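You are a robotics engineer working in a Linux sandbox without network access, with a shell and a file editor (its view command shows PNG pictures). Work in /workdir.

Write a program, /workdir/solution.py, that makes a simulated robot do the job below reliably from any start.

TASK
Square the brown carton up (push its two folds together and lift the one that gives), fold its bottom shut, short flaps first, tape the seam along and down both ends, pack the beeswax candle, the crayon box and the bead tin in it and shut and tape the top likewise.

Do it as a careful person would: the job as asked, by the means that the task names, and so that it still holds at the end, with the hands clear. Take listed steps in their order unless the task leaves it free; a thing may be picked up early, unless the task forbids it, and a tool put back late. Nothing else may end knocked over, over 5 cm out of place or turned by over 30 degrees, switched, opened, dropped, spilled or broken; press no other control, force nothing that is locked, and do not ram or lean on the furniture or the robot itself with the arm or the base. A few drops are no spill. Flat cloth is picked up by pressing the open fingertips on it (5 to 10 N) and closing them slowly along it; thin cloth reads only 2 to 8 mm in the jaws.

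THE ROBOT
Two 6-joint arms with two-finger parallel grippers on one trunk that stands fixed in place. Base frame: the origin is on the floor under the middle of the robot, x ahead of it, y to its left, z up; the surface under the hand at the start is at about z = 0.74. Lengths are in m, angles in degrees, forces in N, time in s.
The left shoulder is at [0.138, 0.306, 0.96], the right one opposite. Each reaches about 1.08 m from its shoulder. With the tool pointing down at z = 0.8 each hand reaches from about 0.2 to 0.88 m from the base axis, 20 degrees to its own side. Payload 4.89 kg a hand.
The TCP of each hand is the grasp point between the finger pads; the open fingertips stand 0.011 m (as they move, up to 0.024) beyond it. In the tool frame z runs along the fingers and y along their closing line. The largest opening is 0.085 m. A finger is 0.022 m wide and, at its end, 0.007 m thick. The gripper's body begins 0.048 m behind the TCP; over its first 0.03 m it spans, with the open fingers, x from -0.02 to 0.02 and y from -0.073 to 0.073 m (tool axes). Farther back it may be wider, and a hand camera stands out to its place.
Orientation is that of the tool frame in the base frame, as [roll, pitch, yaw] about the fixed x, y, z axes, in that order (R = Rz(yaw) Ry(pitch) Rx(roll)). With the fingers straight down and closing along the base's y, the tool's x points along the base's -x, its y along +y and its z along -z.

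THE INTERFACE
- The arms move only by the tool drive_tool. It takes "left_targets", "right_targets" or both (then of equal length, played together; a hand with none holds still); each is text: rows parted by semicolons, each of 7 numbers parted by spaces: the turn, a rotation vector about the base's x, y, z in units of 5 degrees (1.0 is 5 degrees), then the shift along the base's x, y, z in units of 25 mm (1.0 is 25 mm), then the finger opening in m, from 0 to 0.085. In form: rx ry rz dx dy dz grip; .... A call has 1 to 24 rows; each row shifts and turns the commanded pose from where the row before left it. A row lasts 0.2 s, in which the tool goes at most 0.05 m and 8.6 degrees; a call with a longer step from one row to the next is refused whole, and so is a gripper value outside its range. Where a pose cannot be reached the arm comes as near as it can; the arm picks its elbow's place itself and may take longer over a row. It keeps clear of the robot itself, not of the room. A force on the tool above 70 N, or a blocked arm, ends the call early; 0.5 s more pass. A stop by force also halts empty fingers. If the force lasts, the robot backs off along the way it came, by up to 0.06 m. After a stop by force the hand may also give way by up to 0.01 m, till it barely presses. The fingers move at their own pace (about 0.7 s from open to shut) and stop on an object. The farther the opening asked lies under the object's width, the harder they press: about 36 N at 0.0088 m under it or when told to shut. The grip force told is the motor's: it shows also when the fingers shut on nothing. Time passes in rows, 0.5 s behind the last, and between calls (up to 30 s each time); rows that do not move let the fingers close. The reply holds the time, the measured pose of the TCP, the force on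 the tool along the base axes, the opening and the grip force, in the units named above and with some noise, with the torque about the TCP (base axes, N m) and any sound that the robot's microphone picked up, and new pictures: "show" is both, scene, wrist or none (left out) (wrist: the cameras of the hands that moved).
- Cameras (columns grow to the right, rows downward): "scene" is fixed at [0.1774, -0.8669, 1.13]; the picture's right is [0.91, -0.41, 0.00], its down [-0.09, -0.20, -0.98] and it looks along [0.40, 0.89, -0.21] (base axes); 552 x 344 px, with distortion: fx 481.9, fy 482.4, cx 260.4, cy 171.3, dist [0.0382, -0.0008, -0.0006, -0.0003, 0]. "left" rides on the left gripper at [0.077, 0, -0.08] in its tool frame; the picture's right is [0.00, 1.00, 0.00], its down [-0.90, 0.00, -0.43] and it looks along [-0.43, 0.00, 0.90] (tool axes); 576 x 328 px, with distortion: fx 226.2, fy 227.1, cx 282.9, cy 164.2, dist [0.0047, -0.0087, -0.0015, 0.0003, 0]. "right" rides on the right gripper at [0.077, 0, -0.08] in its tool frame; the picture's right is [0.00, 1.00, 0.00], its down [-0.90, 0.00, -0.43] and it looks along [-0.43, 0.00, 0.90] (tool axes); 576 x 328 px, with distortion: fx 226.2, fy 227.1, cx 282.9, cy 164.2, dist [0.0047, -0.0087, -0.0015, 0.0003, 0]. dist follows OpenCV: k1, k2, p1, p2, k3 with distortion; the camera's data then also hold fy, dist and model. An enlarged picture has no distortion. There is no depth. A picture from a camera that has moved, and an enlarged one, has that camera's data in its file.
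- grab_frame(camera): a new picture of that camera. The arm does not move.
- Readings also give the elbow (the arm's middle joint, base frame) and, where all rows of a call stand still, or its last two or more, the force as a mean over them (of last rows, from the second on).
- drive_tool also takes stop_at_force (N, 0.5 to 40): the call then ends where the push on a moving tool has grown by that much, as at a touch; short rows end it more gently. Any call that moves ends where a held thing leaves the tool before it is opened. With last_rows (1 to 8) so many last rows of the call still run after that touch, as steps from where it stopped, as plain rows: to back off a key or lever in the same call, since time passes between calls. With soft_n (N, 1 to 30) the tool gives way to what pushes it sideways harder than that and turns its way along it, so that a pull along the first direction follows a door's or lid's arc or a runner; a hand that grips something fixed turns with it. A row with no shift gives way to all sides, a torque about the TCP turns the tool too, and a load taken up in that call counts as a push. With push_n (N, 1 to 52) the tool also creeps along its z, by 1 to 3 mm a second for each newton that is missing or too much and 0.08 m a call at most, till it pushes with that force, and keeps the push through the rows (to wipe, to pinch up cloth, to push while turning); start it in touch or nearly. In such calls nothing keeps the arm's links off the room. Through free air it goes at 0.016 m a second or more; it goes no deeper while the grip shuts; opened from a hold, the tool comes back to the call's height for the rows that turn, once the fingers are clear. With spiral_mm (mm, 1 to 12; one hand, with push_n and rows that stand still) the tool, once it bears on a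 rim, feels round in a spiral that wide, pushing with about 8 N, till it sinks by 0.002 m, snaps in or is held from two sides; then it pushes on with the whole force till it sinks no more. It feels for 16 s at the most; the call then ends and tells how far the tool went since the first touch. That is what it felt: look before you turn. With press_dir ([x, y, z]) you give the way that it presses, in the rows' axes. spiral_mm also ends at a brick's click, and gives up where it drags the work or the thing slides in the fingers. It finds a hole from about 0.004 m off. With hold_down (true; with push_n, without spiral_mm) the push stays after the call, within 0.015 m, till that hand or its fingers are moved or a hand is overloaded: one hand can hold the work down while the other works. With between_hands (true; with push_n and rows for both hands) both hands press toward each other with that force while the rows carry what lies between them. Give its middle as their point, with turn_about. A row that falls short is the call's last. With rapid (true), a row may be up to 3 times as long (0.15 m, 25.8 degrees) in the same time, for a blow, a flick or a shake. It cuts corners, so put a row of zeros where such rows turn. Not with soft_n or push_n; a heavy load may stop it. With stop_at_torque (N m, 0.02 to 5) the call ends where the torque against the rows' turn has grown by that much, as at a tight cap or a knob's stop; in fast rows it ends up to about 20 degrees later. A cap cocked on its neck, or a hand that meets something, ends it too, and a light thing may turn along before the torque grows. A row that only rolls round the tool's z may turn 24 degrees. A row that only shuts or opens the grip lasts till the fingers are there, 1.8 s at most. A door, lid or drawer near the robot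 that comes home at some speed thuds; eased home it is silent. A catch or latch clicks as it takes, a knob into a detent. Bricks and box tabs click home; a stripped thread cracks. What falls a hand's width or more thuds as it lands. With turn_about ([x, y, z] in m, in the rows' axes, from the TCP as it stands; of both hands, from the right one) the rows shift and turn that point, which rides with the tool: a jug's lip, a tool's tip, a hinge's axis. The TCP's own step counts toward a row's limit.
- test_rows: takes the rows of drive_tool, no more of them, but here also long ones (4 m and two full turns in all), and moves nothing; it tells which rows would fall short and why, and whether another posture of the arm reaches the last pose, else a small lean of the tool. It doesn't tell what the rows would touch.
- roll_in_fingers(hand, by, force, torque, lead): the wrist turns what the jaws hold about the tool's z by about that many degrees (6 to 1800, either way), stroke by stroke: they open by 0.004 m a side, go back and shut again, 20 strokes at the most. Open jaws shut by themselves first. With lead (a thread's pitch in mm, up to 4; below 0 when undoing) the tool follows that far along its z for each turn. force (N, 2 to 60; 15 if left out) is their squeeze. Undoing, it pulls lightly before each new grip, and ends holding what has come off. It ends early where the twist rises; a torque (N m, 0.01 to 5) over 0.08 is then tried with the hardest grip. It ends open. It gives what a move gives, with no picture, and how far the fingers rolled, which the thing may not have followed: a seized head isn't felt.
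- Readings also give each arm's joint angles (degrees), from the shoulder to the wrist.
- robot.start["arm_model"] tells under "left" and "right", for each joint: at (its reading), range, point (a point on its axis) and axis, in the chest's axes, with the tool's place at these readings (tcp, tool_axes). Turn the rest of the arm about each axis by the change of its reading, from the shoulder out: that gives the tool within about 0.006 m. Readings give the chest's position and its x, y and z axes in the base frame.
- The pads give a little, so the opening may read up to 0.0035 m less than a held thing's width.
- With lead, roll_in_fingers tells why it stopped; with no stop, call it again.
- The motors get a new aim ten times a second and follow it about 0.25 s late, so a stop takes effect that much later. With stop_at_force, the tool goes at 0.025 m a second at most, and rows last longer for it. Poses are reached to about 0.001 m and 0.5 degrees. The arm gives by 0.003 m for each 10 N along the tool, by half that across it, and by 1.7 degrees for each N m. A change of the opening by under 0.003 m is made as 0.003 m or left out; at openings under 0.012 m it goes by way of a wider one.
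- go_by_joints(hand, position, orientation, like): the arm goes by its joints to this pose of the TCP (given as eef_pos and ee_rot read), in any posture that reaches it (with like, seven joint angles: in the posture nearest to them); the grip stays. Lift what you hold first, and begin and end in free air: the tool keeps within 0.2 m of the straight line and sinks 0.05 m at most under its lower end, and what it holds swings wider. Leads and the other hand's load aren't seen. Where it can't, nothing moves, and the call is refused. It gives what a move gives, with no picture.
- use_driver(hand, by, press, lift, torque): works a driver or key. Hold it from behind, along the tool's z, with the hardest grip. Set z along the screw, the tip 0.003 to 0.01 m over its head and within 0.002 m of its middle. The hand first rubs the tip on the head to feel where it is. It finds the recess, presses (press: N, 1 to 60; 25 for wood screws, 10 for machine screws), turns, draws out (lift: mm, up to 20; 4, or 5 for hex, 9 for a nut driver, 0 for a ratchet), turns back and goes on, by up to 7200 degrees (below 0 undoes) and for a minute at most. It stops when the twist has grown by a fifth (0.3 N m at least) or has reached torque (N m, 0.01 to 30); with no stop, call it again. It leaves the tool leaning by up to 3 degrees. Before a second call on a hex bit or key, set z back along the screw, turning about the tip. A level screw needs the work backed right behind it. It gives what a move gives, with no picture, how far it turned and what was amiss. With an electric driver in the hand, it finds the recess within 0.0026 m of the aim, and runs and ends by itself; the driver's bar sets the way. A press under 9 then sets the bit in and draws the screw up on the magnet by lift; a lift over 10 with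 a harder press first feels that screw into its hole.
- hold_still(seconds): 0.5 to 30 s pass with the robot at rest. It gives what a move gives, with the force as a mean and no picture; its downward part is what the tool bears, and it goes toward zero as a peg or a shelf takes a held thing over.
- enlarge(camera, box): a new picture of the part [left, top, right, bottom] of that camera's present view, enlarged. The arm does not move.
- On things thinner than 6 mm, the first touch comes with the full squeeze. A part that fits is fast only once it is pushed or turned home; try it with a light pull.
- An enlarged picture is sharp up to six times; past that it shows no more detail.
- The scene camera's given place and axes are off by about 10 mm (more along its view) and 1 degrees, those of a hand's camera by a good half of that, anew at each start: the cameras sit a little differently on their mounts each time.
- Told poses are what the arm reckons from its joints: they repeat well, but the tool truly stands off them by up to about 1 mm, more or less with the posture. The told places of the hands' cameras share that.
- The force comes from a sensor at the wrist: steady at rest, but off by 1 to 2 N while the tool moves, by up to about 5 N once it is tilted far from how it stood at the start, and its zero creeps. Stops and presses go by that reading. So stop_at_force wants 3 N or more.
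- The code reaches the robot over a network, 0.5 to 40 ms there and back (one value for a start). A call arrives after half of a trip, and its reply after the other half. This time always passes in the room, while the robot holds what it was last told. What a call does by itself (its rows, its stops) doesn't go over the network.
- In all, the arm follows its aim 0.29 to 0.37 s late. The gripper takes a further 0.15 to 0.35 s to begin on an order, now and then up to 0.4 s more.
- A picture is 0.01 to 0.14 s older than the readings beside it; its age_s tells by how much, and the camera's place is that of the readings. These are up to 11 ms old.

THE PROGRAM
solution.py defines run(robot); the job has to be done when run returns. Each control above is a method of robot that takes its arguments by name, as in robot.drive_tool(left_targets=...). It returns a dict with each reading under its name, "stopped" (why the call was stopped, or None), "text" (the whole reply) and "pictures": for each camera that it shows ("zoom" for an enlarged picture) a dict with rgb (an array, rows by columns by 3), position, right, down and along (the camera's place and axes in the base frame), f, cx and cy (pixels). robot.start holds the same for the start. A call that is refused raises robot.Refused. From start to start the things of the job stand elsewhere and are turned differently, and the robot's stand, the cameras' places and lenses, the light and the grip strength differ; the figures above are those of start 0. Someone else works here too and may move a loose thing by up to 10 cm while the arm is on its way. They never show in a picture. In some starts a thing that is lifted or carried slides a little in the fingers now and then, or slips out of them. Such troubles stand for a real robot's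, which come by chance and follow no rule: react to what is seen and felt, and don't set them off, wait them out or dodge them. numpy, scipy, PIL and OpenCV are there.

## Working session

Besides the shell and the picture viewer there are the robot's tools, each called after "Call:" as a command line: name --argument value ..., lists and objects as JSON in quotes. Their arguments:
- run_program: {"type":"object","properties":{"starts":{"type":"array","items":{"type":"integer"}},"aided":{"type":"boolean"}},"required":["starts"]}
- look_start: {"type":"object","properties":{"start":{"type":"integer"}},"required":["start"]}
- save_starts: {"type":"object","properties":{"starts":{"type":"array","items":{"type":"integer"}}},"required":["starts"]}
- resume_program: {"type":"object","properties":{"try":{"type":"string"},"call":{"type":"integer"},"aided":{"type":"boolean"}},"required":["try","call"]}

Start 0 reads:
time_s: 0.0
left_eef_pos: [0.4594, 0.5288, 1.0033]
left_ee_rot: [180.0, 0.1, -179.9]
left_ft_force: [0.0, 0.0, 0.0]
left_wrist_torque: [0.0, 0.0, 0.0]
left_gripper_width: 0.0851
left_gripper_force: 0.1
left_joint angles: [-34.2, -10.5, 0.0, 120.3, 109.9, 89.9, -34.1]
left_elbow: [-0.0001, 0.371, 1.378]
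right_eef_pos: [0.5611, 0.0082, 1.0733]
right_ee_rot: [-179.9, 0.1, 180.0]
right_ft_force: [0.0, 0.0, 0.0]
right_wrist_torque: [0.0, 0.0, 0.0]
right_gripper_width: 0.0851
right_gripper_force: 0.1
right_joint angles: [28.8, 21.5, 0.0, 74.4, 95.9, 90.1, 28.8]
right_elbow: [0.193, -0.3389, 1.3561]
chest position: [0.0002, -0.0, 0.9601]
chest axes: [[1.0, 0.0, 0.0], [0.0, 1.0, 0.0], [0.0, 0.0, 1.0]]
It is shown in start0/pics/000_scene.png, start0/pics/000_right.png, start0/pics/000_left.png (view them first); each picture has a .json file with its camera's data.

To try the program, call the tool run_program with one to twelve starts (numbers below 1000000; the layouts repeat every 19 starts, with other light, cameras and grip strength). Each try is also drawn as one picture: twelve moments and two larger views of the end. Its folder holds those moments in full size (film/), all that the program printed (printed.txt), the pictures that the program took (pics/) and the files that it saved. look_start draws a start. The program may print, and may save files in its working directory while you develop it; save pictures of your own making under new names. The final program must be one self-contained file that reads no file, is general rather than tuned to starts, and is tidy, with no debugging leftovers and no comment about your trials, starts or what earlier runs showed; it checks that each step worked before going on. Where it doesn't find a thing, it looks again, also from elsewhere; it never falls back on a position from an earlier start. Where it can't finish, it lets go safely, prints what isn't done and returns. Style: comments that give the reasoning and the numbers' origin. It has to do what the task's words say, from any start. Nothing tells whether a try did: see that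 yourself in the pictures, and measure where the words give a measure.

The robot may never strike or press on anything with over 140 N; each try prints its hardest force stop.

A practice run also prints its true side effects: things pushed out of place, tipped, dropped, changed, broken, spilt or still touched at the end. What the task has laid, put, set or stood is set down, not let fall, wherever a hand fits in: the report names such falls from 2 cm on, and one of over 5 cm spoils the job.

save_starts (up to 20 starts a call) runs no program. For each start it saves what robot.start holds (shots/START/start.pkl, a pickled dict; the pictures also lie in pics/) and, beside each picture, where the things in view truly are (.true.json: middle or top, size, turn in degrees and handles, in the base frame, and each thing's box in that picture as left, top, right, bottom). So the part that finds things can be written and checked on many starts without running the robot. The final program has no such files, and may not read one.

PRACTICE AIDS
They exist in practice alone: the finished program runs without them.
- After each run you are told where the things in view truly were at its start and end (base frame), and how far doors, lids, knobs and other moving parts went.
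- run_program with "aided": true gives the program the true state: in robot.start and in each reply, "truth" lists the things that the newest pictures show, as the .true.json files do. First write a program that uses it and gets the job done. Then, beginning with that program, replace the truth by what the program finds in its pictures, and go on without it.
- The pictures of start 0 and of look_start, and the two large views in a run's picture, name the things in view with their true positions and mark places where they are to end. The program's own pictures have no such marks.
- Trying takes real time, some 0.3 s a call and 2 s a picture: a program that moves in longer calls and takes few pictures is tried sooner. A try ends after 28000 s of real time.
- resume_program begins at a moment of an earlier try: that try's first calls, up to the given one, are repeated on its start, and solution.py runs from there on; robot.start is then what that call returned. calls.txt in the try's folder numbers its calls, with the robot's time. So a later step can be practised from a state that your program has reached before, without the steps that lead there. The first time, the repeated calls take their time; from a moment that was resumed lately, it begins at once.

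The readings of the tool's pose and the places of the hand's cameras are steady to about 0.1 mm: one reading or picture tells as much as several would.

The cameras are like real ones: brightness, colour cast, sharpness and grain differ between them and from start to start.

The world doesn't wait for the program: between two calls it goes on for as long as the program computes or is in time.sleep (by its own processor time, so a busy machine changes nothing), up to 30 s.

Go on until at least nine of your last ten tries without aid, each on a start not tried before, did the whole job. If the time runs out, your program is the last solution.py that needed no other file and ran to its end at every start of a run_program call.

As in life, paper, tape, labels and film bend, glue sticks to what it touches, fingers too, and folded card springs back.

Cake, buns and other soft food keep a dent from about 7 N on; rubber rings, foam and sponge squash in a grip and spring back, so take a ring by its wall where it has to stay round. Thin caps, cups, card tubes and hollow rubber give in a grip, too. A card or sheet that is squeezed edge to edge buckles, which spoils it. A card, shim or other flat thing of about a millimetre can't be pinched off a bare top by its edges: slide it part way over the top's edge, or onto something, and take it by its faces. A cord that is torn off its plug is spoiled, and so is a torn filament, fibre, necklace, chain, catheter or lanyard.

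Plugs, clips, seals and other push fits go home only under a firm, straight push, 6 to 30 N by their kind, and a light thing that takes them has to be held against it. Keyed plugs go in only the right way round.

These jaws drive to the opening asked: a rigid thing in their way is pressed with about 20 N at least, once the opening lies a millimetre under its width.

```bash
cd /workdir; ls -laR . | head -50; cat start0/pics/*.json; nproc; free -g; python3 -V
```

```text
.:
total 16
drwxr-xr-x  4 agent agent 4096 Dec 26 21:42 .
drwxr-xr-x 22 root  root  4096 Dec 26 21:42 ..
drwxr-xr-x  2 agent agent 4096 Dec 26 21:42 pics
drwxr-xr-x  3 agent agent 4096 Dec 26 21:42 start0

./pics:
total 8
drwxr-xr-x 2 agent agent 4096 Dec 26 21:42 .
drwxr-xr-x 4 agent agent 4096 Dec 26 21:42 ..

./start0:
total 12
drwxr-xr-x 3 agent agent 4096 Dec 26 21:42 .
drwxr-xr-x 4 agent agent 4096 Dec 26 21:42 ..
drwxr-xr-x 2 agent agent 4096 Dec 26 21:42 pics

./start0/pics:
total 796
drwxr-xr-x 2 agent agent   4096 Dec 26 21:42 .
drwxr-xr-x 3 agent agent   4096 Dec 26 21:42 ..
-rw-r--r-- 1 agent agent    271 Jan  1  1970 000_left.json
-rw-r--r-- 1 agent agent 213657 Jan  1  1970 000_left.png
-rw-r--r-- 1 agent agent    272 Jan  1  1970 000_right.json
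-rw-r--r-- 1 agent agent 255908 Jan  1  1970 000_right.png
-rw-r--r-- 1 agent agent    276 Jan  1  1970 000_scene.json
-rw-r--r-- 1 agent agent 317283 Jan  1  1970 000_scene.png
{"position": [0.3823, 0.5291, 1.0832], "right": [-0.0006, 1.0, 0.0], "down": [0.9019, 0.0005, 0.4319], "along": [0.4319, 0.0002, -0.9019], "f": 226.2, "cx": 282.9, "cy": 164.2, "fy": 227.1, "dist": [0.0047, -0.0087, -0.0015, 0.0003, 0], "model": "radial", "age_s": 0.026}{"position": [0.4837, 0.0083, 1.1539], "right": [0.0, 1.0, -0.0013], "down": [0.9024, 0.0006, 0.4307], "along": [0.4307, -0.0012, -0.9024], "f": 226.2, "cx": 282.9, "cy": 164.2, "fy": 227.1, "dist": [0.0047, -0.0087, -0.0015, 0.0003, 0], "model": "radial", "age_s": 0.029}{"position": [0.1774, -0.8669, 1.13], "right": [0.914, -0.4058, 0.0], "down": [-0.0867, -0.1953, -0.9769], "along": [0.3964, 0.8928, -0.2137], "f": 481.9, "cx": 260.4, "cy": 171.3, "fy": 482.4, "dist": [0.0382, -0.0008, -0.0006, -0.0003, 0], "model": "radial", "age_s": 0.078}2
               total        used        free      shared  buff/cache   available
Mem:               3           0           3           0           0           3
Swap:              0           0           0
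Python 3.13.15
```

View /workdir/start0/pics/000_scene.png

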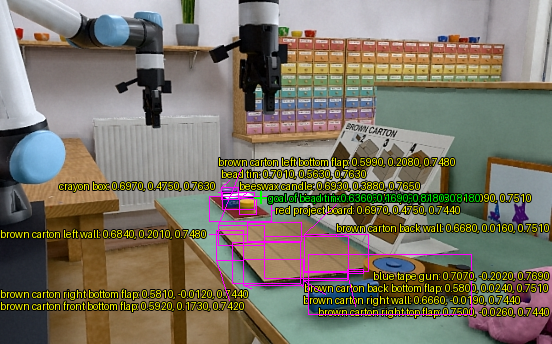

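View /workdir/start0/pics/000_right.png

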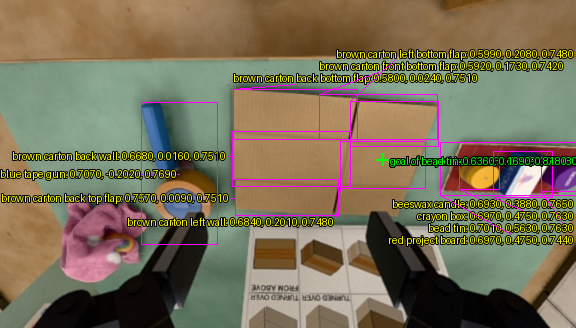

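View /workdir/start0/pics/000_left.png

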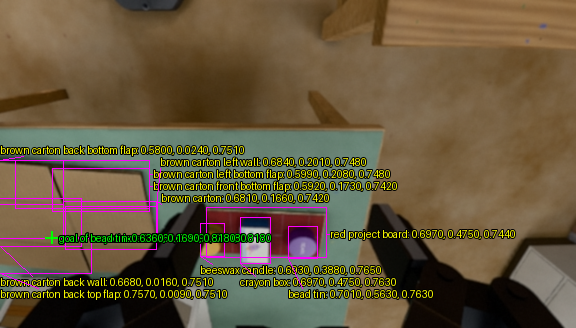

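Call:
save_starts --starts '[0,1,2,3,4,5,6,7,8,9,10,11,12,13,14,15,16,17,18]'

```text
shots/0: start.pkl, pics/000_scene.true.json, pics/000_right.true.json, pics/000_left.true.json
shots/1: start.pkl, pics/000_scene.true.json, pics/000_right.true.json, pics/000_left.true.json
shots/2: start.pkl, pics/000_scene.true.json, pics/000_right.true.json, pics/000_left.true.json
shots/3: start.pkl, pics/000_scene.true.json, pics/000_right.true.json, pics/000_left.true.json
shots/4: start.pkl, pics/000_scene.true.json, pics/000_right.true.json, pics/000_left.true.json
shots/5: start.pkl, pics/000_scene.true.json, pics/000_right.true.json, pics/000_left.true.json
shots/6: start.pkl, pics/000_scene.true.json, pics/000_right.true.json, pics/000_left.true.json
shots/7: start.pkl, pics/000_scene.true.json, pics/000_right.true.json, pics/000_left.true.json
shots/8: start.pkl, pics/000_scene.true.json, pics/000_right.true.json, pics/000_left.true.json
shots/9: start.pkl, pics/000_scene.true.json, pics/000_right.true.json, pics/000_left.true.json
shots/10: start.pkl, pics/000_scene.true.json, pics/000_right.true.json, pics/000_left.true.json
shots/11: start.pkl, pics/000_scene.true.json, pics/000_right.true.json, pics/000_left.true.json
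shots/12: start.pkl, pics/000_scene.true.json, pics/000_right.true.json, pics/000_left.true.json
shots/13: start.pkl, pics/000_scene.true.json, pics/000_right.true.json, pics/000_left.true.json
shots/14: start.pkl, pics/000_scene.true.json, pics/000_right.true.json, pics/000_left.true.json
shots/15: start.pkl, pics/000_scene.true.json, pics/000_right.true.json, pics/000_left.true.json
shots/16: start.pkl, pics/000_scene.true.json, pics/000_right.true.json, pics/000_left.true.json
shots/17: start.pkl, pics/000_scene.true.json, pics/000_right.true.json, pics/000_left.true.json
shots/18: start.pkl, pics/000_scene.true.json, pics/000_right.true.json, pics/000_left.true.json
```

```bash
cd /workdir; ls -R shots/0; for f in shots/0/pics/*.true.json; do echo $f; python3 -c "
import json,sys
d=json.load(open('$f'))
for t in (d if isinstance(d,list) else d.items()): print(t)
"; done; python3 -c "
import pickle
d=pickle.load(open('shots/0/start.pkl','rb'))
for k,v in d.items():
    if k=='pictures':
        for c,p in v.items(): print(c,{a:(b if a!='rgb' else b.shape) for a,b in p.items()})
    else: print(k,v)
"
```

```text
shots/0:
pics
start.pkl

shots/0/pics:
000_left.json
000_left.png
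000_left.true.json
000_right.json
000_right.png
000_right.true.json
000_scene.json
000_scene.png
000_scene.true.json
shots/0/pics/000_left.true.json
('time_s', 0.0)
('things', [{'name': 'brown carton', 'centre': [0.681, 0.166, 0.742], 'size': [0.22, 0.101, 0.004], 'yaw': -95.0, 'tilt': 0, 'foot_top_z': [0.74, 0.743], 'box': [63, 201, 157, 237]}, {'name': 'beeswax candle', 'centre': [0.693, 0.388, 0.765], 'size': [0.05, 0.05, 0.035], 'yaw': -3.0, 'tilt': 0, 'foot_top_z': [0.748, 0.783], 'box': [200, 223, 224, 256]}, {'name': 'brown carton inside', 'top': [0.636, 0.169, 0.818], 'size': [0.208, 0.138], 'yaw': -95.0}, {'name': 'crayon box', 'centre': [0.697, 0.475, 0.763], 'size': [0.085, 0.05, 0.03], 'yaw': -3.0, 'tilt': 0, 'foot_top_z': [0.748, 0.778], 'box': [240, 217, 270, 263]}, {'name': 'bead tin', 'centre': [0.701, 0.563, 0.763], 'size': [0.054, 0.054, 0.03], 'yaw': -3.0, 'tilt': 0, 'foot_top_z': [0.748, 0.778], 'box': [288, 226, 317, 258]}, {'name': 'brown carton back bottom flap', 'centre': [0.58, 0.024, 0.751], 'handles': [[0.547, -0.01, 0.751]], 'moves': 'turns', 'axis': [-0.08, -1.0, 0.0], 'pivot': [0.618, 0.02, 0.751], 'now': 0.0, 'shut_open': [90.0, 0.0], 'box': [-17, 160, 63, 204]}, {'name': 'brown carton right bottom flap', 'centre': [0.581, -0.012, 0.744], 'handles': [[0.553, 0.015, 0.744]], 'moves': 'turns', 'axis': [0.08, 1.0, -0.03], 'pivot': [0.619, -0.015, 0.744], 'now': -0.0, 'shut_open': [90.0, 0.0]}, {'name': 'brown carton back wall', 'centre': [0.668, 0.016, 0.751], 'moves': 'turns', 'axis': [-1.0, 0.08, 0.0], 'pivot': [0.659, -0.093, 0.749], 'now': 178.0, 'shut_open': [90.0, 0.0], 'box': [-16, 198, 81, 246]}, {'name': 'brown carton right wall', 'centre': [0.666, -0.019, 0.744], 'moves': 'turns', 'axis': [-1.0, 0.08, 0.0], 'pivot': [0.672, 0.056, 0.743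], 'now': 2.0, 'shut_open': [90.0, 0.0]}, {'name': 'red project board', 'centre': [0.697, 0.475, 0.744], 'size': [0.11, 0.26, 0.008], 'yaw': -3.0, 'tilt': 0, 'foot_top_z': [0.74, 0.748], 'box': [206, 207, 326, 257]}, {'name': 'brown carton front bottom flap', 'centre': [0.592, 0.173, 0.742], 'handles': [[0.565, 0.211, 0.742]], 'moves': 'turns', 'axis': [0.08, 1.0, 0.0], 'pivot': [0.63, 0.17, 0.742], 'now': 0.0, 'shut_open': [90.0, 0.0], 'box': [15, 160, 149, 208]}, {'name': 'brown carton back top flap', 'centre': [0.757, 0.009, 0.751], 'handles': [[0.787, 0.007, 0.751]], 'moves': 'turns', 'axis': [0.08, 1.0, 0.0], 'pivot': [0.719, 0.012, 0.751], 'now': 0.0, 'shut_open': [90.0, 0.0], 'box': [-15, 238, 91, 273]}, {'name': 'brown carton right top flap', 'centre': [0.75, -0.026, 0.744], 'handles': [[0.78, -0.028, 0.744]], 'moves': 'turns', 'axis': [-0.08, -1.0, 0.03], 'pivot': [0.712, -0.023, 0.744], 'now': -0.0, 'shut_open': [90.0, 0.0]}, {'name': 'brown carton left bottom flap', 'centre': [0.599, 0.208, 0.748], 'handles': [[0.567, 0.186, 0.749]], 'moves': 'turns', 'axis': [-0.08, -1.0, 0.03], 'pivot': [0.637, 0.205, 0.748], 'now': 0.0, 'shut_open': [90.0, 0.0], 'box': [52, 168, 149, 211]}, {'name': 'brown carton left wall', 'centre': [0.684, 0.201, 0.748], 'moves': 'turns', 'axis': [-1.0, 0.08, 0.0], 'pivot': [0.677, 0.126, 0.749], 'now': 2.0, 'shut_open': [90.0, 0.0], 'box': [65, 206, 156, 249]}, {'name': 'blue tape gun', 'centre': [0.707, -0.202, 0.769], 'size': [0.307, 0.125, 0.058], 'yaw': -1.0, 'tilt': 0, 'foot_top_z': [0.74, 0.798], 'handles': [[0.613, -0.218, 0.769]]}])
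shots/0/pics/000_right.true.json
('time_s', 0.0)
('things', [{'name': 'brown carton', 'centre': [0.681, 0.166, 0.742], 'size': [0.22, 0.101, 0.004], 'yaw': -95.0, 'tilt': 0, 'foot_top_z': [0.74, 0.743]}, {'name': 'beeswax candle', 'centre': [0.693, 0.388, 0.765], 'size': [0.05, 0.05, 0.035], 'yaw': -3.0, 'tilt': 0, 'foot_top_z': [0.748, 0.783], 'box': [459, 158, 499, 189]}, {'name': 'brown carton inside', 'top': [0.636, 0.169, 0.818], 'size': [0.208, 0.138], 'yaw': -95.0}, {'name': 'crayon box', 'centre': [0.697, 0.475, 0.763], 'size': [0.085, 0.05, 0.03], 'yaw': -3.0, 'tilt': 0, 'foot_top_z': [0.748, 0.778], 'box': [493, 151, 552, 197]}, {'name': 'bead tin', 'centre': [0.701, 0.563, 0.763], 'size': [0.054, 0.054, 0.03], 'yaw': -3.0, 'tilt': 0, 'foot_top_z': [0.748, 0.778], 'box': [541, 160, 583, 191]}, {'name': 'brown carton back bottom flap', 'centre': [0.58, 0.024, 0.751], 'handles': [[0.547, -0.01, 0.751]], 'moves': 'turns', 'axis': [-0.08, -1.0, 0.0], 'pivot': [0.618, 0.02, 0.751], 'now': 0.0, 'shut_open': [90.0, 0.0], 'box': [233, 89, 357, 139]}, {'name': 'brown carton right bottom flap', 'centre': [0.581, -0.012, 0.744], 'handles': [[0.553, 0.015, 0.744]], 'moves': 'turns', 'axis': [0.08, 1.0, -0.03], 'pivot': [0.619, -0.015, 0.744], 'now': -0.0, 'shut_open': [90.0, 0.0]}, {'name': 'brown carton back wall', 'centre': [0.668, 0.016, 0.751], 'moves': 'turns', 'axis': [-1.0, 0.08, 0.0], 'pivot': [0.659, -0.093, 0.749], 'now': 178.0, 'shut_open': [90.0, 0.0], 'box': [232, 131, 350, 186]}, {'name': 'brown carton right wall', 'centre': [0.666, -0.019, 0.744], 'moves': 'turns', 'axis': [-1.0, 0.08, 0.0], 'pivot': [0.672, 0.056, 0.743], 'now': 2.0, 'shut_open': [90.0, 0.0]}, {'name': 'red project board', 'centre': [0.697, 0.475, 0.744], 'size': [0.11, 0.26, 0.008], 'yaw':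 -3.0, 'tilt': 0, 'foot_top_z': [0.74, 0.748], 'box': [440, 142, 583, 195]}, {'name': 'brown carton front bottom flap', 'centre': [0.592, 0.173, 0.742], 'handles': [[0.565, 0.211, 0.742]], 'moves': 'turns', 'axis': [0.08, 1.0, 0.0], 'pivot': [0.63, 0.17, 0.742], 'now': 0.0, 'shut_open': [90.0, 0.0], 'box': [319, 94, 437, 139]}, {'name': 'brown carton back top flap', 'centre': [0.757, 0.009, 0.751], 'handles': [[0.787, 0.007, 0.751]], 'moves': 'turns', 'axis': [0.08, 1.0, 0.0], 'pivot': [0.719, 0.012, 0.751], 'now': 0.0, 'shut_open': [90.0, 0.0], 'box': [235, 179, 338, 215]}, {'name': 'brown carton right top flap', 'centre': [0.75, -0.026, 0.744], 'handles': [[0.78, -0.028, 0.744]], 'moves': 'turns', 'axis': [-0.08, -1.0, 0.03], 'pivot': [0.712, -0.023, 0.744], 'now': -0.0, 'shut_open': [90.0, 0.0]}, {'name': 'brown carton left bottom flap', 'centre': [0.599, 0.208, 0.748], 'handles': [[0.567, 0.186, 0.749]], 'moves': 'turns', 'axis': [-0.08, -1.0, 0.03], 'pivot': [0.637, 0.205, 0.748], 'now': 0.0, 'shut_open': [90.0, 0.0], 'box': [350, 101, 438, 146]}, {'name': 'brown carton left wall', 'centre': [0.684, 0.201, 0.748], 'moves': 'turns', 'axis': [-1.0, 0.08, 0.0], 'pivot': [0.677, 0.126, 0.749], 'now': 2.0, 'shut_open': [90.0, 0.0], 'box': [340, 141, 425, 188]}, {'name': 'blue tape gun', 'centre': [0.707, -0.202, 0.769], 'size': [0.307, 0.125, 0.058], 'yaw': -1.0, 'tilt': 0, 'foot_top_z': [0.74, 0.798], 'handles': [[0.613, -0.218, 0.769]], 'box': [141, 102, 217, 244]}])
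shots/0/pics/000_scene.true.json
('time_s', 0.0)
('things', [{'name': 'brown carton', 'centre': [0.681, 0.166, 0.742], 'size': [0.22, 0.101, 0.004], 'yaw': -95.0, 'tilt': 0, 'foot_top_z': [0.74, 0.743]}, {'name': 'beeswax candle', 'centre': [0.693, 0.388, 0.765], 'size': [0.05, 0.05, 0.035], 'yaw': -3.0, 'tilt': 0, 'foot_top_z': [0.748, 0.783], 'box': [239, 198, 256, 214]}, {'name': 'brown carton inside', 'top': [0.636, 0.169, 0.818], 'size': [0.208, 0.138], 'yaw': -95.0}, {'name': 'crayon box', 'centre': [0.697, 0.475, 0.763], 'size': [0.085, 0.05, 0.03], 'yaw': -3.0, 'tilt': 0, 'foot_top_z': [0.748, 0.778], 'box': [222, 192, 254, 209]}, {'name': 'bead tin', 'centre': [0.701, 0.563, 0.763], 'size': [0.054, 0.054, 0.03], 'yaw': -3.0, 'tilt': 0, 'foot_top_z': [0.748, 0.778], 'box': [221, 187, 238, 199]}, {'name': 'brown carton back bottom flap', 'centre': [0.58, 0.024, 0.751], 'handles': [[0.547, -0.01, 0.751]], 'moves': 'turns', 'axis': [-0.08, -1.0, 0.0], 'pivot': [0.618, 0.02, 0.751], 'now': 0.0, 'shut_open': [90.0, 0.0], 'box': [232, 242, 300, 283]}, {'name': 'brown carton right bottom flap', 'centre': [0.581, -0.012, 0.744], 'handles': [[0.553, 0.015, 0.744]], 'moves': 'turns', 'axis': [0.08, 1.0, -0.03], 'pivot': [0.619, -0.015, 0.744], 'now': -0.0, 'shut_open': [90.0, 0.0], 'box': [243, 259, 303, 285]}, {'name': 'brown carton back wall', 'centre': [0.668, 0.016, 0.751], 'moves': 'turns', 'axis': [-1.0, 0.08, 0.0], 'pivot': [0.659, -0.093, 0.749], 'now': 178.0, 'shut_open': [90.0, 0.0], 'box': [264, 236, 348, 278]}, {'name': 'brown carton right wall', 'centre': [0.666, -0.019, 0.744], 'moves': 'turns', 'axis': [-1.0, 0.08, 0.0], 'pivot': [0.672, 0.056, 0.743], 'now': 2.0, 'shut_open': [90.0, 0.0], 'box': [303, 272, 347, 280]}, {'name': 'red project board', 'centre':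 [0.697, 0.475, 0.744], 'size': [0.11, 0.26, 0.008], 'yaw': -3.0, 'tilt': 0, 'foot_top_z': [0.74, 0.748], 'box': [209, 196, 271, 221]}, {'name': 'brown carton front bottom flap', 'centre': [0.592, 0.173, 0.742], 'handles': [[0.565, 0.211, 0.742]], 'moves': 'turns', 'axis': [0.08, 1.0, 0.0], 'pivot': [0.63, 0.17, 0.742], 'now': 0.0, 'shut_open': [90.0, 0.0], 'box': [216, 230, 243, 260]}, {'name': 'brown carton back top flap', 'centre': [0.757, 0.009, 0.751], 'handles': [[0.787, 0.007, 0.751]], 'moves': 'turns', 'axis': [0.08, 1.0, 0.0], 'pivot': [0.719, 0.012, 0.751], 'now': 0.0, 'shut_open': [90.0, 0.0], 'box': [304, 234, 368, 271]}, {'name': 'brown carton right top flap', 'centre': [0.75, -0.026, 0.744], 'handles': [[0.78, -0.028, 0.744]], 'moves': 'turns', 'axis': [-0.08, -1.0, 0.03], 'pivot': [0.712, -0.023, 0.744], 'now': -0.0, 'shut_open': [90.0, 0.0], 'box': [347, 269, 363, 273]}, {'name': 'brown carton left bottom flap', 'centre': [0.599, 0.208, 0.748], 'handles': [[0.567, 0.186, 0.749]], 'moves': 'turns', 'axis': [-0.08, -1.0, 0.03], 'pivot': [0.637, 0.205, 0.748], 'now': 0.0, 'shut_open': [90.0, 0.0], 'box': [218, 225, 264, 245]}, {'name': 'brown carton left wall', 'centre': [0.684, 0.201, 0.748], 'moves': 'turns', 'axis': [-1.0, 0.08, 0.0], 'pivot': [0.677, 0.126, 0.749], 'now': 2.0, 'shut_open': [90.0, 0.0], 'box': [247, 222, 301, 241]}, {'name': 'blue tape gun', 'centre': [0.707, -0.202, 0.769], 'size': [0.307, 0.125, 0.058], 'yaw': -1.0, 'tilt': 0, 'foot_top_z': [0.74, 0.798], 'handles': [[0.613, -0.218, 0.769]], 'box': [308, 254, 471, 314]}])
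stopped None
text time_s: 0.0
left_eef_pos: [0.4594, 0.5288, 1.0033]
left_ee_rot: [180.0, 0.1, -179.9]
left_ft_force: [0.0, 0.0, 0.0]
left_wrist_torque: [0.0, 0.0, 0.0]
left_gripper_width: 0.0851
left_gripper_force: 0.1
left_joint angles: [-34.2, -10.5, 0.0, 120.3, 109.9, 89.9, -34.1]
left_elbow: [-0.0001, 0.371, 1.378]
right_eef_pos: [0.5611, 0.0082, 1.0733]
right_ee_rot: [-179.9, 0.1, 180.0]
right_ft_force: [0.0, 0.0, 0.0]
right_wrist_torque: [0.0, 0.0, 0.0]
right_gripper_width: 0.0851
right_gripper_force: 0.1
right_joint angles: [28.8, 21.5, 0.0, 74.4, 95.9, 90.1, 28.8]
right_elbow: [0.193, -0.3389, 1.3561]
chest position: [0.0002, -0.0, 0.9601]
chest axes: [[1.0, 0.0, 0.0], [0.0, 1.0, 0.0], [0.0, 0.0, 1.0]]
time_s 0.0
left_eef_pos [0.4594, 0.5288, 1.0033]
left_ee_rot [180.0, 0.1, -179.9]
left_ft_force [0.0, 0.0, 0.0]
left_wrist_torque [0.0, 0.0, 0.0]
left_gripper_width 0.0851
left_gripper_force 0.1
left_joint angles [-34.2, -10.5, 0.0, 120.3, 109.9, 89.9, -34.1]
left_elbow [-0.0001, 0.371, 1.378]
right_eef_pos [0.5611, 0.0082, 1.0733]
right_ee_rot [-179.9, 0.1, 180.0]
right_ft_force [0.0, 0.0, 0.0]
right_wrist_torque [0.0, 0.0, 0.0]
right_gripper_width 0.0851
right_gripper_force 0.1
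right_joint angles [28.8, 21.5, 0.0, 74.4, 95.9, 90.1, 28.8]
right_elbow [0.193, -0.3389, 1.3561]
chest position [0.0002, -0.0, 0.9601]
chest axes [[1.0, 0.0, 0.0], [0.0, 1.0, 0.0], [0.0, 0.0, 1.0]]
scene {'position': array([ 0.1774, -0.8669,  1.13  ]), 'right': array([ 0.914 , -0.4058,  0.    ]), 'down': array([-0.0867, -0.1953, -0.9769]), 'along': array([ 0.3964,  0.8928, -0.2137]), 'f': 481.9, 'cx': 260.4, 'cy': 171.3, 'fy': 482.4, 'dist': array([ 0.0382, -0.0008, -0.0006, -0.0003,  0.    ]), 'model': 'radial', 'age_s': 0.078, 'rgb': (344, 552, 3)}
right {'position': array([0.4837, 0.0083, 1.1539]), 'right': array([ 0.    ,  1.    , -0.0013]), 'down': array([9.024e-01, 6.000e-04, 4.307e-01]), 'along': array([ 0.4307, -0.0012, -0.9024]), 'f': 226.2, 'cx': 282.9, 'cy': 164.2, 'fy': 227.1, 'dist': array([ 0.0047, -0.0087, -0.0015,  0.0003,  0.    ]), 'model': 'radial', 'age_s': 0.029, 'rgb': (328, 576, 3)}
left {'position': array([0.3823, 0.5291, 1.0832]), 'right': array([-6.e-04,  1.e+00,  0.e+00]), 'down': array([9.019e-01, 5.000e-04, 4.319e-01]), 'along': array([ 4.319e-01,  2.000e-04, -9.019e-01]), 'f': 226.2, 'cx': 282.9, 'cy': 164.2, 'fy': 227.1, 'dist': array([ 0.0047, -0.0087, -0.0015,  0.0003,  0.    ]), 'model': 'radial', 'age_s': 0.026, 'rgb': (328, 576, 3)}
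arm_model {'left': {'at': [-34.21, -10.53, 0.0, 120.31, 109.88, 89.88, -34.14], 'range': [[-170.0, 170.0], [-95.0, 112.0], [0.0, 0.0], [2.0, 164.0], [-66.0, 273.0], [-170.0, 170.0], [-175.0, 175.0]], 'point': [[0.06, 0.42, 0.0], [0.1376, 0.3059, 0.0], [0.1376, 0.3059, 0.0], [-0.0003, 0.3705, 0.4178], [0.3048, 0.5779, 0.2852], [0.3762, 0.4729, 0.2852], [0.4591, 0.529, 0.1853]], 'axis': [[0.0, 0.0, -1.0], [-0.5622, 0.827, 0.0], [0.0, 0.0, 0.0], [-0.5622, 0.827, 0.0], [0.5622, -0.827, 0.0], [0.827, 0.5622, 0.0017], [-0.0026, 0.0008, 1.0]], 'slides': [False, False, False, False, False, False, False], 'tcp': [0.4595, 0.5289, 0.0433], 'tool_axes': [[-1.0, -0.0012, -0.0026], [-0.0012, 1.0, -0.0008], [0.0026, -0.0008, -1.0]]}, 'right': {'at': [28.84, 21.46, 0.0, 74.41, 95.88, 90.11, 28.81], 'range': [[-170.0, 170.0], [-95.0, 112.0], [0.0, 0.0], [2.0, 164.0], [-66.0, 273.0], [-170.0, 170.0], [-175.0, 175.0]], 'point': [[0.06, -0.42, 0.0], [-0.0066, -0.2991, 0.0], [-0.0066, -0.2991, 0.0], [0.1928, -0.3389, 0.3955], [0.5344, -0.1508, 0.3554], [0.4732, -0.0395, 0.3554], [0.5609, 0.0085, 0.2554]], 'axis': [[0.0, 0.0, 1.0], [-0.4824, 0.876, 0.0], [0.0, 0.0, 0.0], [-0.4824, 0.876, 0.0], [0.4824, -0.876, 0.0], [-0.876, -0.4824, -0.0001], [0.001, -0.0017, -1.0]], 'slides': [False, False, False, False, False, False, False], 'tcp': [0.561, 0.0083, 0.1134], 'tool_axes': [[-1.0, -0.0005, -0.001], [-0.0005, 1.0, -0.0017], [0.001, -0.0017, -1.0]]}}
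```

```bash
cd /workdir; cat > summ.py <<'E'
import json,pickle
for s in range(19):
    d=json.load(open(f'shots/{s}/pics/000_right.true.json'))['things']
    d2=json.load(open(f'shots/{s}/pics/000_scene.true.json'))['things']
    d3=json.load(open(f'shots/{s}/pics/000_left.true.json'))['things']
    T={t['name']:t for t in d+d2+d3}
    st=pickle.load(open(f'shots/{s}/start.pkl','rb'))
    print('==',s,st['left_eef_pos'],st['right_eef_pos'],st['chest position'], st['pictures']['scene']['position'])
    for n,t in T.items():
        if 'flap' in n: continue
        if 'wall' in n: print('   ',n,t['centre'],t['pivot'],t['now']); continue
        print('   ',n,t.get('centre',t.get('top')),t['size'],t['yaw'],t.get('foot_top_z'),t.get('handles',''))
E
python3 summ.py | head -130
python3 -c "
from PIL import Image
ims=[Image.open(f'shots/{s}/pics/000_right.png') for s in range(12)]
W=Image.new('RGB',(576*3,328*4))
for i,m in enumerate(ims): W.paste(m,(576*(i%3),328*(i//3)))
W.save('m_right.png')
ims=[Image.open(f'shots/{s}/pics/000_scene.png') for s in range(12)]
W=Image.new('RGB',(552*3,344*4))
for i,m in enumerate(ims): W.paste(m,(552*(i%3),344*(i//3)))
W.save('m_scene.png')
"
```

```text
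== 0 [0.4594, 0.5288, 1.0033] [0.5611, 0.0082, 1.0733] [0.0002, -0.0, 0.9601] [ 0.1774 -0.8669  1.13  ]
    brown carton [0.681, 0.166, 0.742] [0.22, 0.101, 0.004] -95.0 [0.74, 0.743] 
    beeswax candle [0.693, 0.388, 0.765] [0.05, 0.05, 0.035] -3.0 [0.748, 0.783] 
    brown carton inside [0.636, 0.169, 0.818] [0.208, 0.138] -95.0 None 
    crayon box [0.697, 0.475, 0.763] [0.085, 0.05, 0.03] -3.0 [0.748, 0.778] 
    bead tin [0.701, 0.563, 0.763] [0.054, 0.054, 0.03] -3.0 [0.748, 0.778] 
    brown carton back wall [0.668, 0.016, 0.751] [0.659, -0.093, 0.749] 178.0
    brown carton right wall [0.666, -0.019, 0.744] [0.672, 0.056, 0.743] 2.0
    red project board [0.697, 0.475, 0.744] [0.11, 0.26, 0.008] -3.0 [0.74, 0.748] 
    brown carton left wall [0.684, 0.201, 0.748] [0.677, 0.126, 0.749] 2.0
    blue tape gun [0.707, -0.202, 0.769] [0.307, 0.125, 0.058] -1.0 [0.74, 0.798] [[0.613, -0.218, 0.769]]
== 1 [0.4783, 0.4983, 1.0902] [0.4696, 0.0669, 0.9852] [0.0001, -0.0001, 0.9598] [0.0798 1.2384 1.0977]
    brown carton [0.643, 0.218, 0.742] [0.22, 0.101, 0.004] -104.0 [0.74, 0.743] 
    beeswax candle [0.634, 0.462, 0.765] [0.05, 0.05, 0.035] -80.0 [0.748, 0.783] 
    brown carton inside [0.6, 0.228, 0.818] [0.208, 0.138] -104.0 None 
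    crayon box [0.721, 0.477, 0.763] [0.085, 0.05, 0.03] -80.0 [0.748, 0.778] 
    bead tin [0.808, 0.491, 0.763] [0.054, 0.054, 0.03] -80.0 [0.748, 0.778] 
    brown carton back wall [0.608, 0.072, 0.751] [0.582, -0.035, 0.749] 178.0
    brown carton left wall [0.651, 0.252, 0.748] [0.634, 0.179, 0.749] 2.0
    blue tape gun [0.645, -0.188, 0.769] [0.307, 0.125, 0.058] -8.0 [0.74, 0.798] [[0.55, -0.193, 0.769]]
    red project board [0.721, 0.477, 0.744] [0.11, 0.26, 0.008] -80.0 [0.74, 0.748] 
== 2 [0.4656, 0.3763, 1.0661] [0.5601, 0.002, 1.0454] [-0.0, 0.0001, 0.96] [ 0.2478 -0.6112  1.1858]
    brown carton [0.644, 0.095, 0.742] [0.22, 0.101, 0.004] -68.0 [0.74, 0.743] 
    beeswax candle [0.725, 0.379, 0.765] [0.05, 0.05, 0.035] 108.0 [0.748, 0.783] 
    brown carton inside [0.603, 0.078, 0.818] [0.208, 0.138] -68.0 None 
    crayon box [0.641, 0.352, 0.763] [0.085, 0.05, 0.03] 108.0 [0.748, 0.778] 
    bead tin [0.557, 0.324, 0.763] [0.054, 0.054, 0.03] 108.0 [0.748, 0.778] 
    brown carton back wall [0.701, -0.044, 0.751] [0.743, -0.146, 0.749] 178.0
    brown carton left wall [0.631, 0.127, 0.748] [0.66, 0.058, 0.749] 2.0
    red project board [0.641, 0.352, 0.744] [0.11, 0.26, 0.008] 108.0 [0.74, 0.748] 
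== 3 [0.5018, 0.4371, 1.0551] [0.5593, 0.0354, 0.9877] [0.0001, 0.0001, 0.9602] [0.2834 0.8623 1.0362]
    brown carton [0.686, 0.165, 0.742] [0.22, 0.101, 0.004] -118.0 [0.74, 0.743] 
    beeswax candle [0.698, 0.406, 0.765] [0.05, 0.05, 0.035] -91.0 [0.748, 0.783] 
    brown carton inside [0.647, 0.186, 0.818] [0.208, 0.138] -118.0 None 
    crayon box [0.786, 0.404, 0.763] [0.085, 0.05, 0.03] -91.0 [0.748, 0.778] 
    bead tin [0.873, 0.402, 0.763] [0.054, 0.054, 0.03] -91.0 [0.748, 0.778] 
    brown carton back wall [0.615, 0.033, 0.751] [0.563, -0.064, 0.749] 178.0
    brown carton left wall [0.703, 0.196, 0.748] [0.667, 0.13, 0.749] 2.0
    blue tape gun [0.642, -0.238, 0.769] [0.307, 0.125, 0.058] -13.0 [0.74, 0.798] [[0.547, -0.233, 0.769]]
    red project board [0.786, 0.404, 0.744] [0.11, 0.26, 0.008] -91.0 [0.74, 0.748] 
== 4 [0.5358, 0.5275, 1.0189] [0.5588, -0.0452, 1.0165] [0.0, -0.0, 0.9601] [ 0.1438 -0.4892  1.0646]
    brown carton [0.709, 0.089, 0.742] [0.22, 0.101, 0.004] -104.0 [0.74, 0.743] 
    beeswax candle [0.56, 0.315, 0.765] [0.05, 0.05, 0.035] -50.0 [0.748, 0.783] 
    brown carton inside [0.666, 0.1, 0.818] [0.208, 0.138] -104.0 None 
    crayon box [0.627, 0.371, 0.763] [0.085, 0.05, 0.03] -50.0 [0.748, 0.778] 
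    bead tin [0.695, 0.428, 0.763] [0.054, 0.054, 0.03] -50.0 [0.748, 0.778] 
    brown carton back wall [0.671, -0.056, 0.751] [0.644, -0.163, 0.749] 178.0
    brown carton right wall [0.663, -0.091, 0.744] [0.681, -0.018, 0.743] 2.0
    red project board [0.627, 0.371, 0.744] [0.11, 0.26, 0.008] -50.0 [0.74, 0.748] 
    brown carton left wall [0.717, 0.123, 0.748] [0.699, 0.05, 0.749] 2.0
    blue tape gun [0.677, -0.279, 0.769] [0.307, 0.125, 0.058] 0.0 [0.74, 0.798] [[0.584, -0.297, 0.769]]
== 5 [0.5556, 0.4776, 1.0631] [0.5601, 0.0152, 0.9857] [-0.0001, -0.0, 0.9601] [ 0.2852 -0.5172  1.2544]
    brown carton [0.655, 0.106, 0.742] [0.22, 0.101, 0.004] -67.0 [0.74, 0.743] 
    beeswax candle [0.698, 0.321, 0.765] [0.05, 0.05, 0.035] 14.0 [0.748, 0.783] 
    brown carton inside [0.614, 0.089, 0.818] [0.208, 0.138] -67.0 None 
    crayon box [0.677, 0.406, 0.763] [0.085, 0.05, 0.03] 14.0 [0.748, 0.778] 
    bead tin [0.657, 0.492, 0.763] [0.054, 0.054, 0.03] 14.0 [0.748, 0.778] 
    brown carton left wall [0.641, 0.139, 0.748] [0.671, 0.07, 0.749] 2.0
    brown carton back wall [0.714, -0.031, 0.751] [0.757, -0.133, 0.749] 178.0
    brown carton right wall [0.728, -0.064, 0.744] [0.698, 0.005, 0.743] 2.0
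== 6 [0.4114, 0.5902, 0.9775] [0.559, 0.0376, 1.0452] [0.0002, 0.0001, 0.9599] [ 0.1205 -0.4934  1.1405]
    brown carton [0.537, 0.183, 0.742] [0.22, 0.101, 0.004] -69.0 [0.74, 0.743] 
    beeswax candle [0.616, 0.494, 0.765] [0.05, 0.05, 0.035] 119.0 [0.748, 0.783] 
    brown carton inside [0.496, 0.166, 0.818] [0.208, 0.138] -69.0 None 
    crayon box [0.539, 0.451, 0.763] [0.085, 0.05, 0.03] 119.0 [0.748, 0.778] 
    bead tin [0.462, 0.408, 0.763] [0.054, 0.054, 0.03] 119.0 [0.748, 0.778] 
    brown carton back wall [0.592, 0.043, 0.751] [0.632, -0.059, 0.749] 178.0
    red project board [0.539, 0.451, 0.744] [0.11, 0.26, 0.008] 119.0 [0.74, 0.748] 
    brown carton right wall [0.605, 0.01, 0.744] [0.577, 0.08, 0.743] 2.0
    brown carton left wall [0.525, 0.215, 0.748] [0.552, 0.146, 0.749] 2.0
== 7 [0.5445, 0.535, 1.0098] [0.6479, -0.0648, 0.9804] [0.0002, 0.0, 0.9601] [ 0.3712 -0.5809  1.0813]
    brown carton [0.632, 0.119, 0.742] [0.22, 0.101, 0.004] -79.0 [0.74, 0.743] 
    beeswax candle [0.785, 0.408, 0.765] [0.05, 0.05, 0.035] 88.0 [0.748, 0.783] 
    brown carton inside [0.588, 0.111, 0.818] [0.208, 0.138] -79.0 None 
    crayon box [0.697, 0.412, 0.763] [0.085, 0.05, 0.03] 88.0 [0.748, 0.778] 
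    bead tin [0.609, 0.415, 0.763] [0.054, 0.054, 0.03] 88.0 [0.748, 0.778] 
    brown carton back wall [0.66, -0.028, 0.751] [0.68, -0.136, 0.749] 178.0
    brown carton right wall [0.666, -0.062, 0.744] [0.652, 0.011, 0.743] 2.0
    blue tape gun [0.624, -0.254, 0.769] [0.307, 0.125, 0.058] -7.0 [0.74, 0.798] [[0.53, -0.261, 0.769]]
    brown carton left wall [0.625, 0.154, 0.748] [0.639, 0.08, 0.749] 2.0
== 8 [0.5996, 0.0461, 1.0257] [0.4883, -0.5458, 1.0238] [0.0001, 0.0001, 0.9601] [-0.1063 -0.6185  1.0521]
    brown carton [0.628, -0.371, 0.742] [0.22, 0.101, 0.004] -134.0 [0.74, 0.743] 
    beeswax candle [0.846, -0.241, 0.765] [0.05, 0.05, 0.035] -34.0 [0.748, 0.783] 
    brown carton inside [0.596, -0.34, 0.818] [0.208, 0.138] -134.0 None 
    crayon box [0.895, -0.168, 0.763] [0.085, 0.05, 0.03] -34.0 [0.748, 0.778] 
    bead tin [0.944, -0.094, 0.763] [0.054, 0.054, 0.03] -34.0 [0.748, 0.778] 
    blue tape gun [0.432, -0.628, 0.769] [0.307, 0.125, 0.058] -48.0 [0.74, 0.798] [[0.357, -0.57, 0.769]]
    brown carton right wall [0.499, -0.504, 0.744] [0.552, -0.45, 0.743] 2.0
    brown carton back wall [0.524, -0.478, 0.751] [0.447, -0.557, 0.749] 178.0
    brown carton left wall [0.653, -0.345, 0.748] [0.6, -0.399, 0.749] 2.0
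== 9 [0.4947, 0.488, 1.0122] [0.5603, -0.0199, 1.0203] [-0.0001, -0.0001, 0.9601] [ 0.0365 -0.6782  1.2298]
    brown carton [0.719, 0.153, 0.742] [0.22, 0.101, 0.004] -91.0 [0.74, 0.743] 
    beeswax candle [0.693, 0.521, 0.765] [0.05, 0.05, 0.035] -160.0 [0.748, 0.783] 
    brown carton inside [0.674, 0.153, 0.818] [0.208, 0.138] -91.0 None 
    crayon box [0.723, 0.438, 0.763] [0.085, 0.05, 0.03] -160.0 [0.748, 0.778] 
    bead tin [0.753, 0.355, 0.763] [0.054, 0.054, 0.03] -160.0 [0.748, 0.778] 
    brown carton back wall [0.717, 0.003, 0.751] [0.715, -0.107, 0.749] 178.0
    brown carton right wall [0.716, -0.032, 0.744] [0.717, 0.043, 0.743] 2.0
    red project board [0.723, 0.438, 0.744] [0.11, 0.26, 0.008] -160.0 [0.74, 0.748] 
    blue tape gun [0.725, -0.229, 0.769] [0.307, 0.125, 0.058] -1.0 [0.74, 0.798] [[0.632, -0.245, 0.769]]
    brown carton left wall [0.719, 0.188, 0.748] [0.718, 0.113, 0.749] 2.0
== 10 [0.4941, 0.3428, 0.9772] [0.5602, -0.0191, 1.0415] [-0.0, -0.0001, 0.96] [-0.0516 -1.1373  1.5328]
    brown carton [0.645, 0.098, 0.742] [0.22, 0.101, 0.004] -90.0 [0.74, 0.743] 
    beeswax candle [0.805, 0.301, 0.765] [0.05, 0.05, 0.035] 63.0 [0.748, 0.783] 
    brown carton inside [0.6, 0.098, 0.818] [0.208, 0.138] -90.0 None 
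    crayon box [0.726, 0.34, 0.763] [0.085, 0.05, 0.03] 63.0 [0.748, 0.778] 
    bead tin [0.647, 0.38, 0.763] [0.054, 0.054, 0.03] 63.0 [0.748, 0.778] 
    brown carton back wall [0.645, -0.052, 0.751] [0.646, -0.162, 0.749] 178.0
    brown carton right wall [0.645, -0.087, 0.744] [0.645, -0.012, 0.743] 2.0
    red project board [0.726, 0.34, 0.744] [0.11, 0.26, 0.008] 63.0 [0.74, 0.748] 
    brown carton left wall [0.645, 0.133, 0.748] [0.645, 0.058, 0.749] 2.0
== 11 [0.4754, 0.5342, 1.0725] [0.5602, 0.0208, 1.036] [0.0001, 0.0001, 0.9601] [ 0.1386 -0.7616  1.3262]
    brown carton [0.67, 0.192, 0.742] [0.22, 0.101, 0.004] -86.0 [0.74, 0.743] 
    beeswax candle [0.58, 0.535, 0.765] [0.05, 0.05, 0.035] -142.0 [0.748, 0.783] 
    brown carton inside [0.626, 0.188, 0.818] [0.208, 0.138] -86.0 None 
    crayon box [0.635, 0.466, 0.763] [0.085, 0.05, 0.03] -142.0 [0.748, 0.778] 
    bead tin [0.689, 0.397, 0.763] [0.054, 0.054, 0.03] -142.0 [0.748, 0.778] 
    brown carton back wall [0.681, 0.042, 0.751] [0.689, -0.068, 0.749] 178.0
    brown carton right wall [0.684, 0.007, 0.744] [0.678, 0.082, 0.743] 2.0
    blue tape gun [0.613, -0.218, 0.769] [0.307, 0.125, 0.058] -2.0 [0.74, 0.798] [[0.519, -0.233, 0.769]]
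    brown carton left wall [0.667, 0.227, 0.748] [0.673, 0.152, 0.749] 2.0
    red project board [0.635, 0.466, 0.744] [0.11, 0.26, 0.008] -142.0 [0.74, 0.748] 
== 12 [0.45, 0.457, 1.0796] [0.5599, -0.0272, 1.004] [-0.0001, 0.0, 0.96] [-0.0642  0.6101  1.2439]
    brown carton [0.552, 0.066, 0.742] [0.22, 0.101, 0.004] -73.0 [0.74, 0.743] 
    beeswax candle [0.5, 0.478, 0.765] [0.05, 0.05, 0.035] -137.0 [0.748, 0.783] 
    brown carton inside [0.51, 0.053, 0.818] [0.208, 0.138] -73.0 None 
    crayon box [0.559, 0.413, 0.763] [0.085, 0.05, 0.03] -137.0 [0.748, 0.778] 
    bead tin [0.619, 0.348, 0.763] [0.054, 0.054, 0.03] -137.0 [0.748, 0.778] 
    brown carton back wall [0.596, -0.077, 0.751] [0.628, -0.182, 0.749] 178.0
    brown carton left wall [0.542, 0.1, 0.748] [0.564, 0.028, 0.749] 2.0
```

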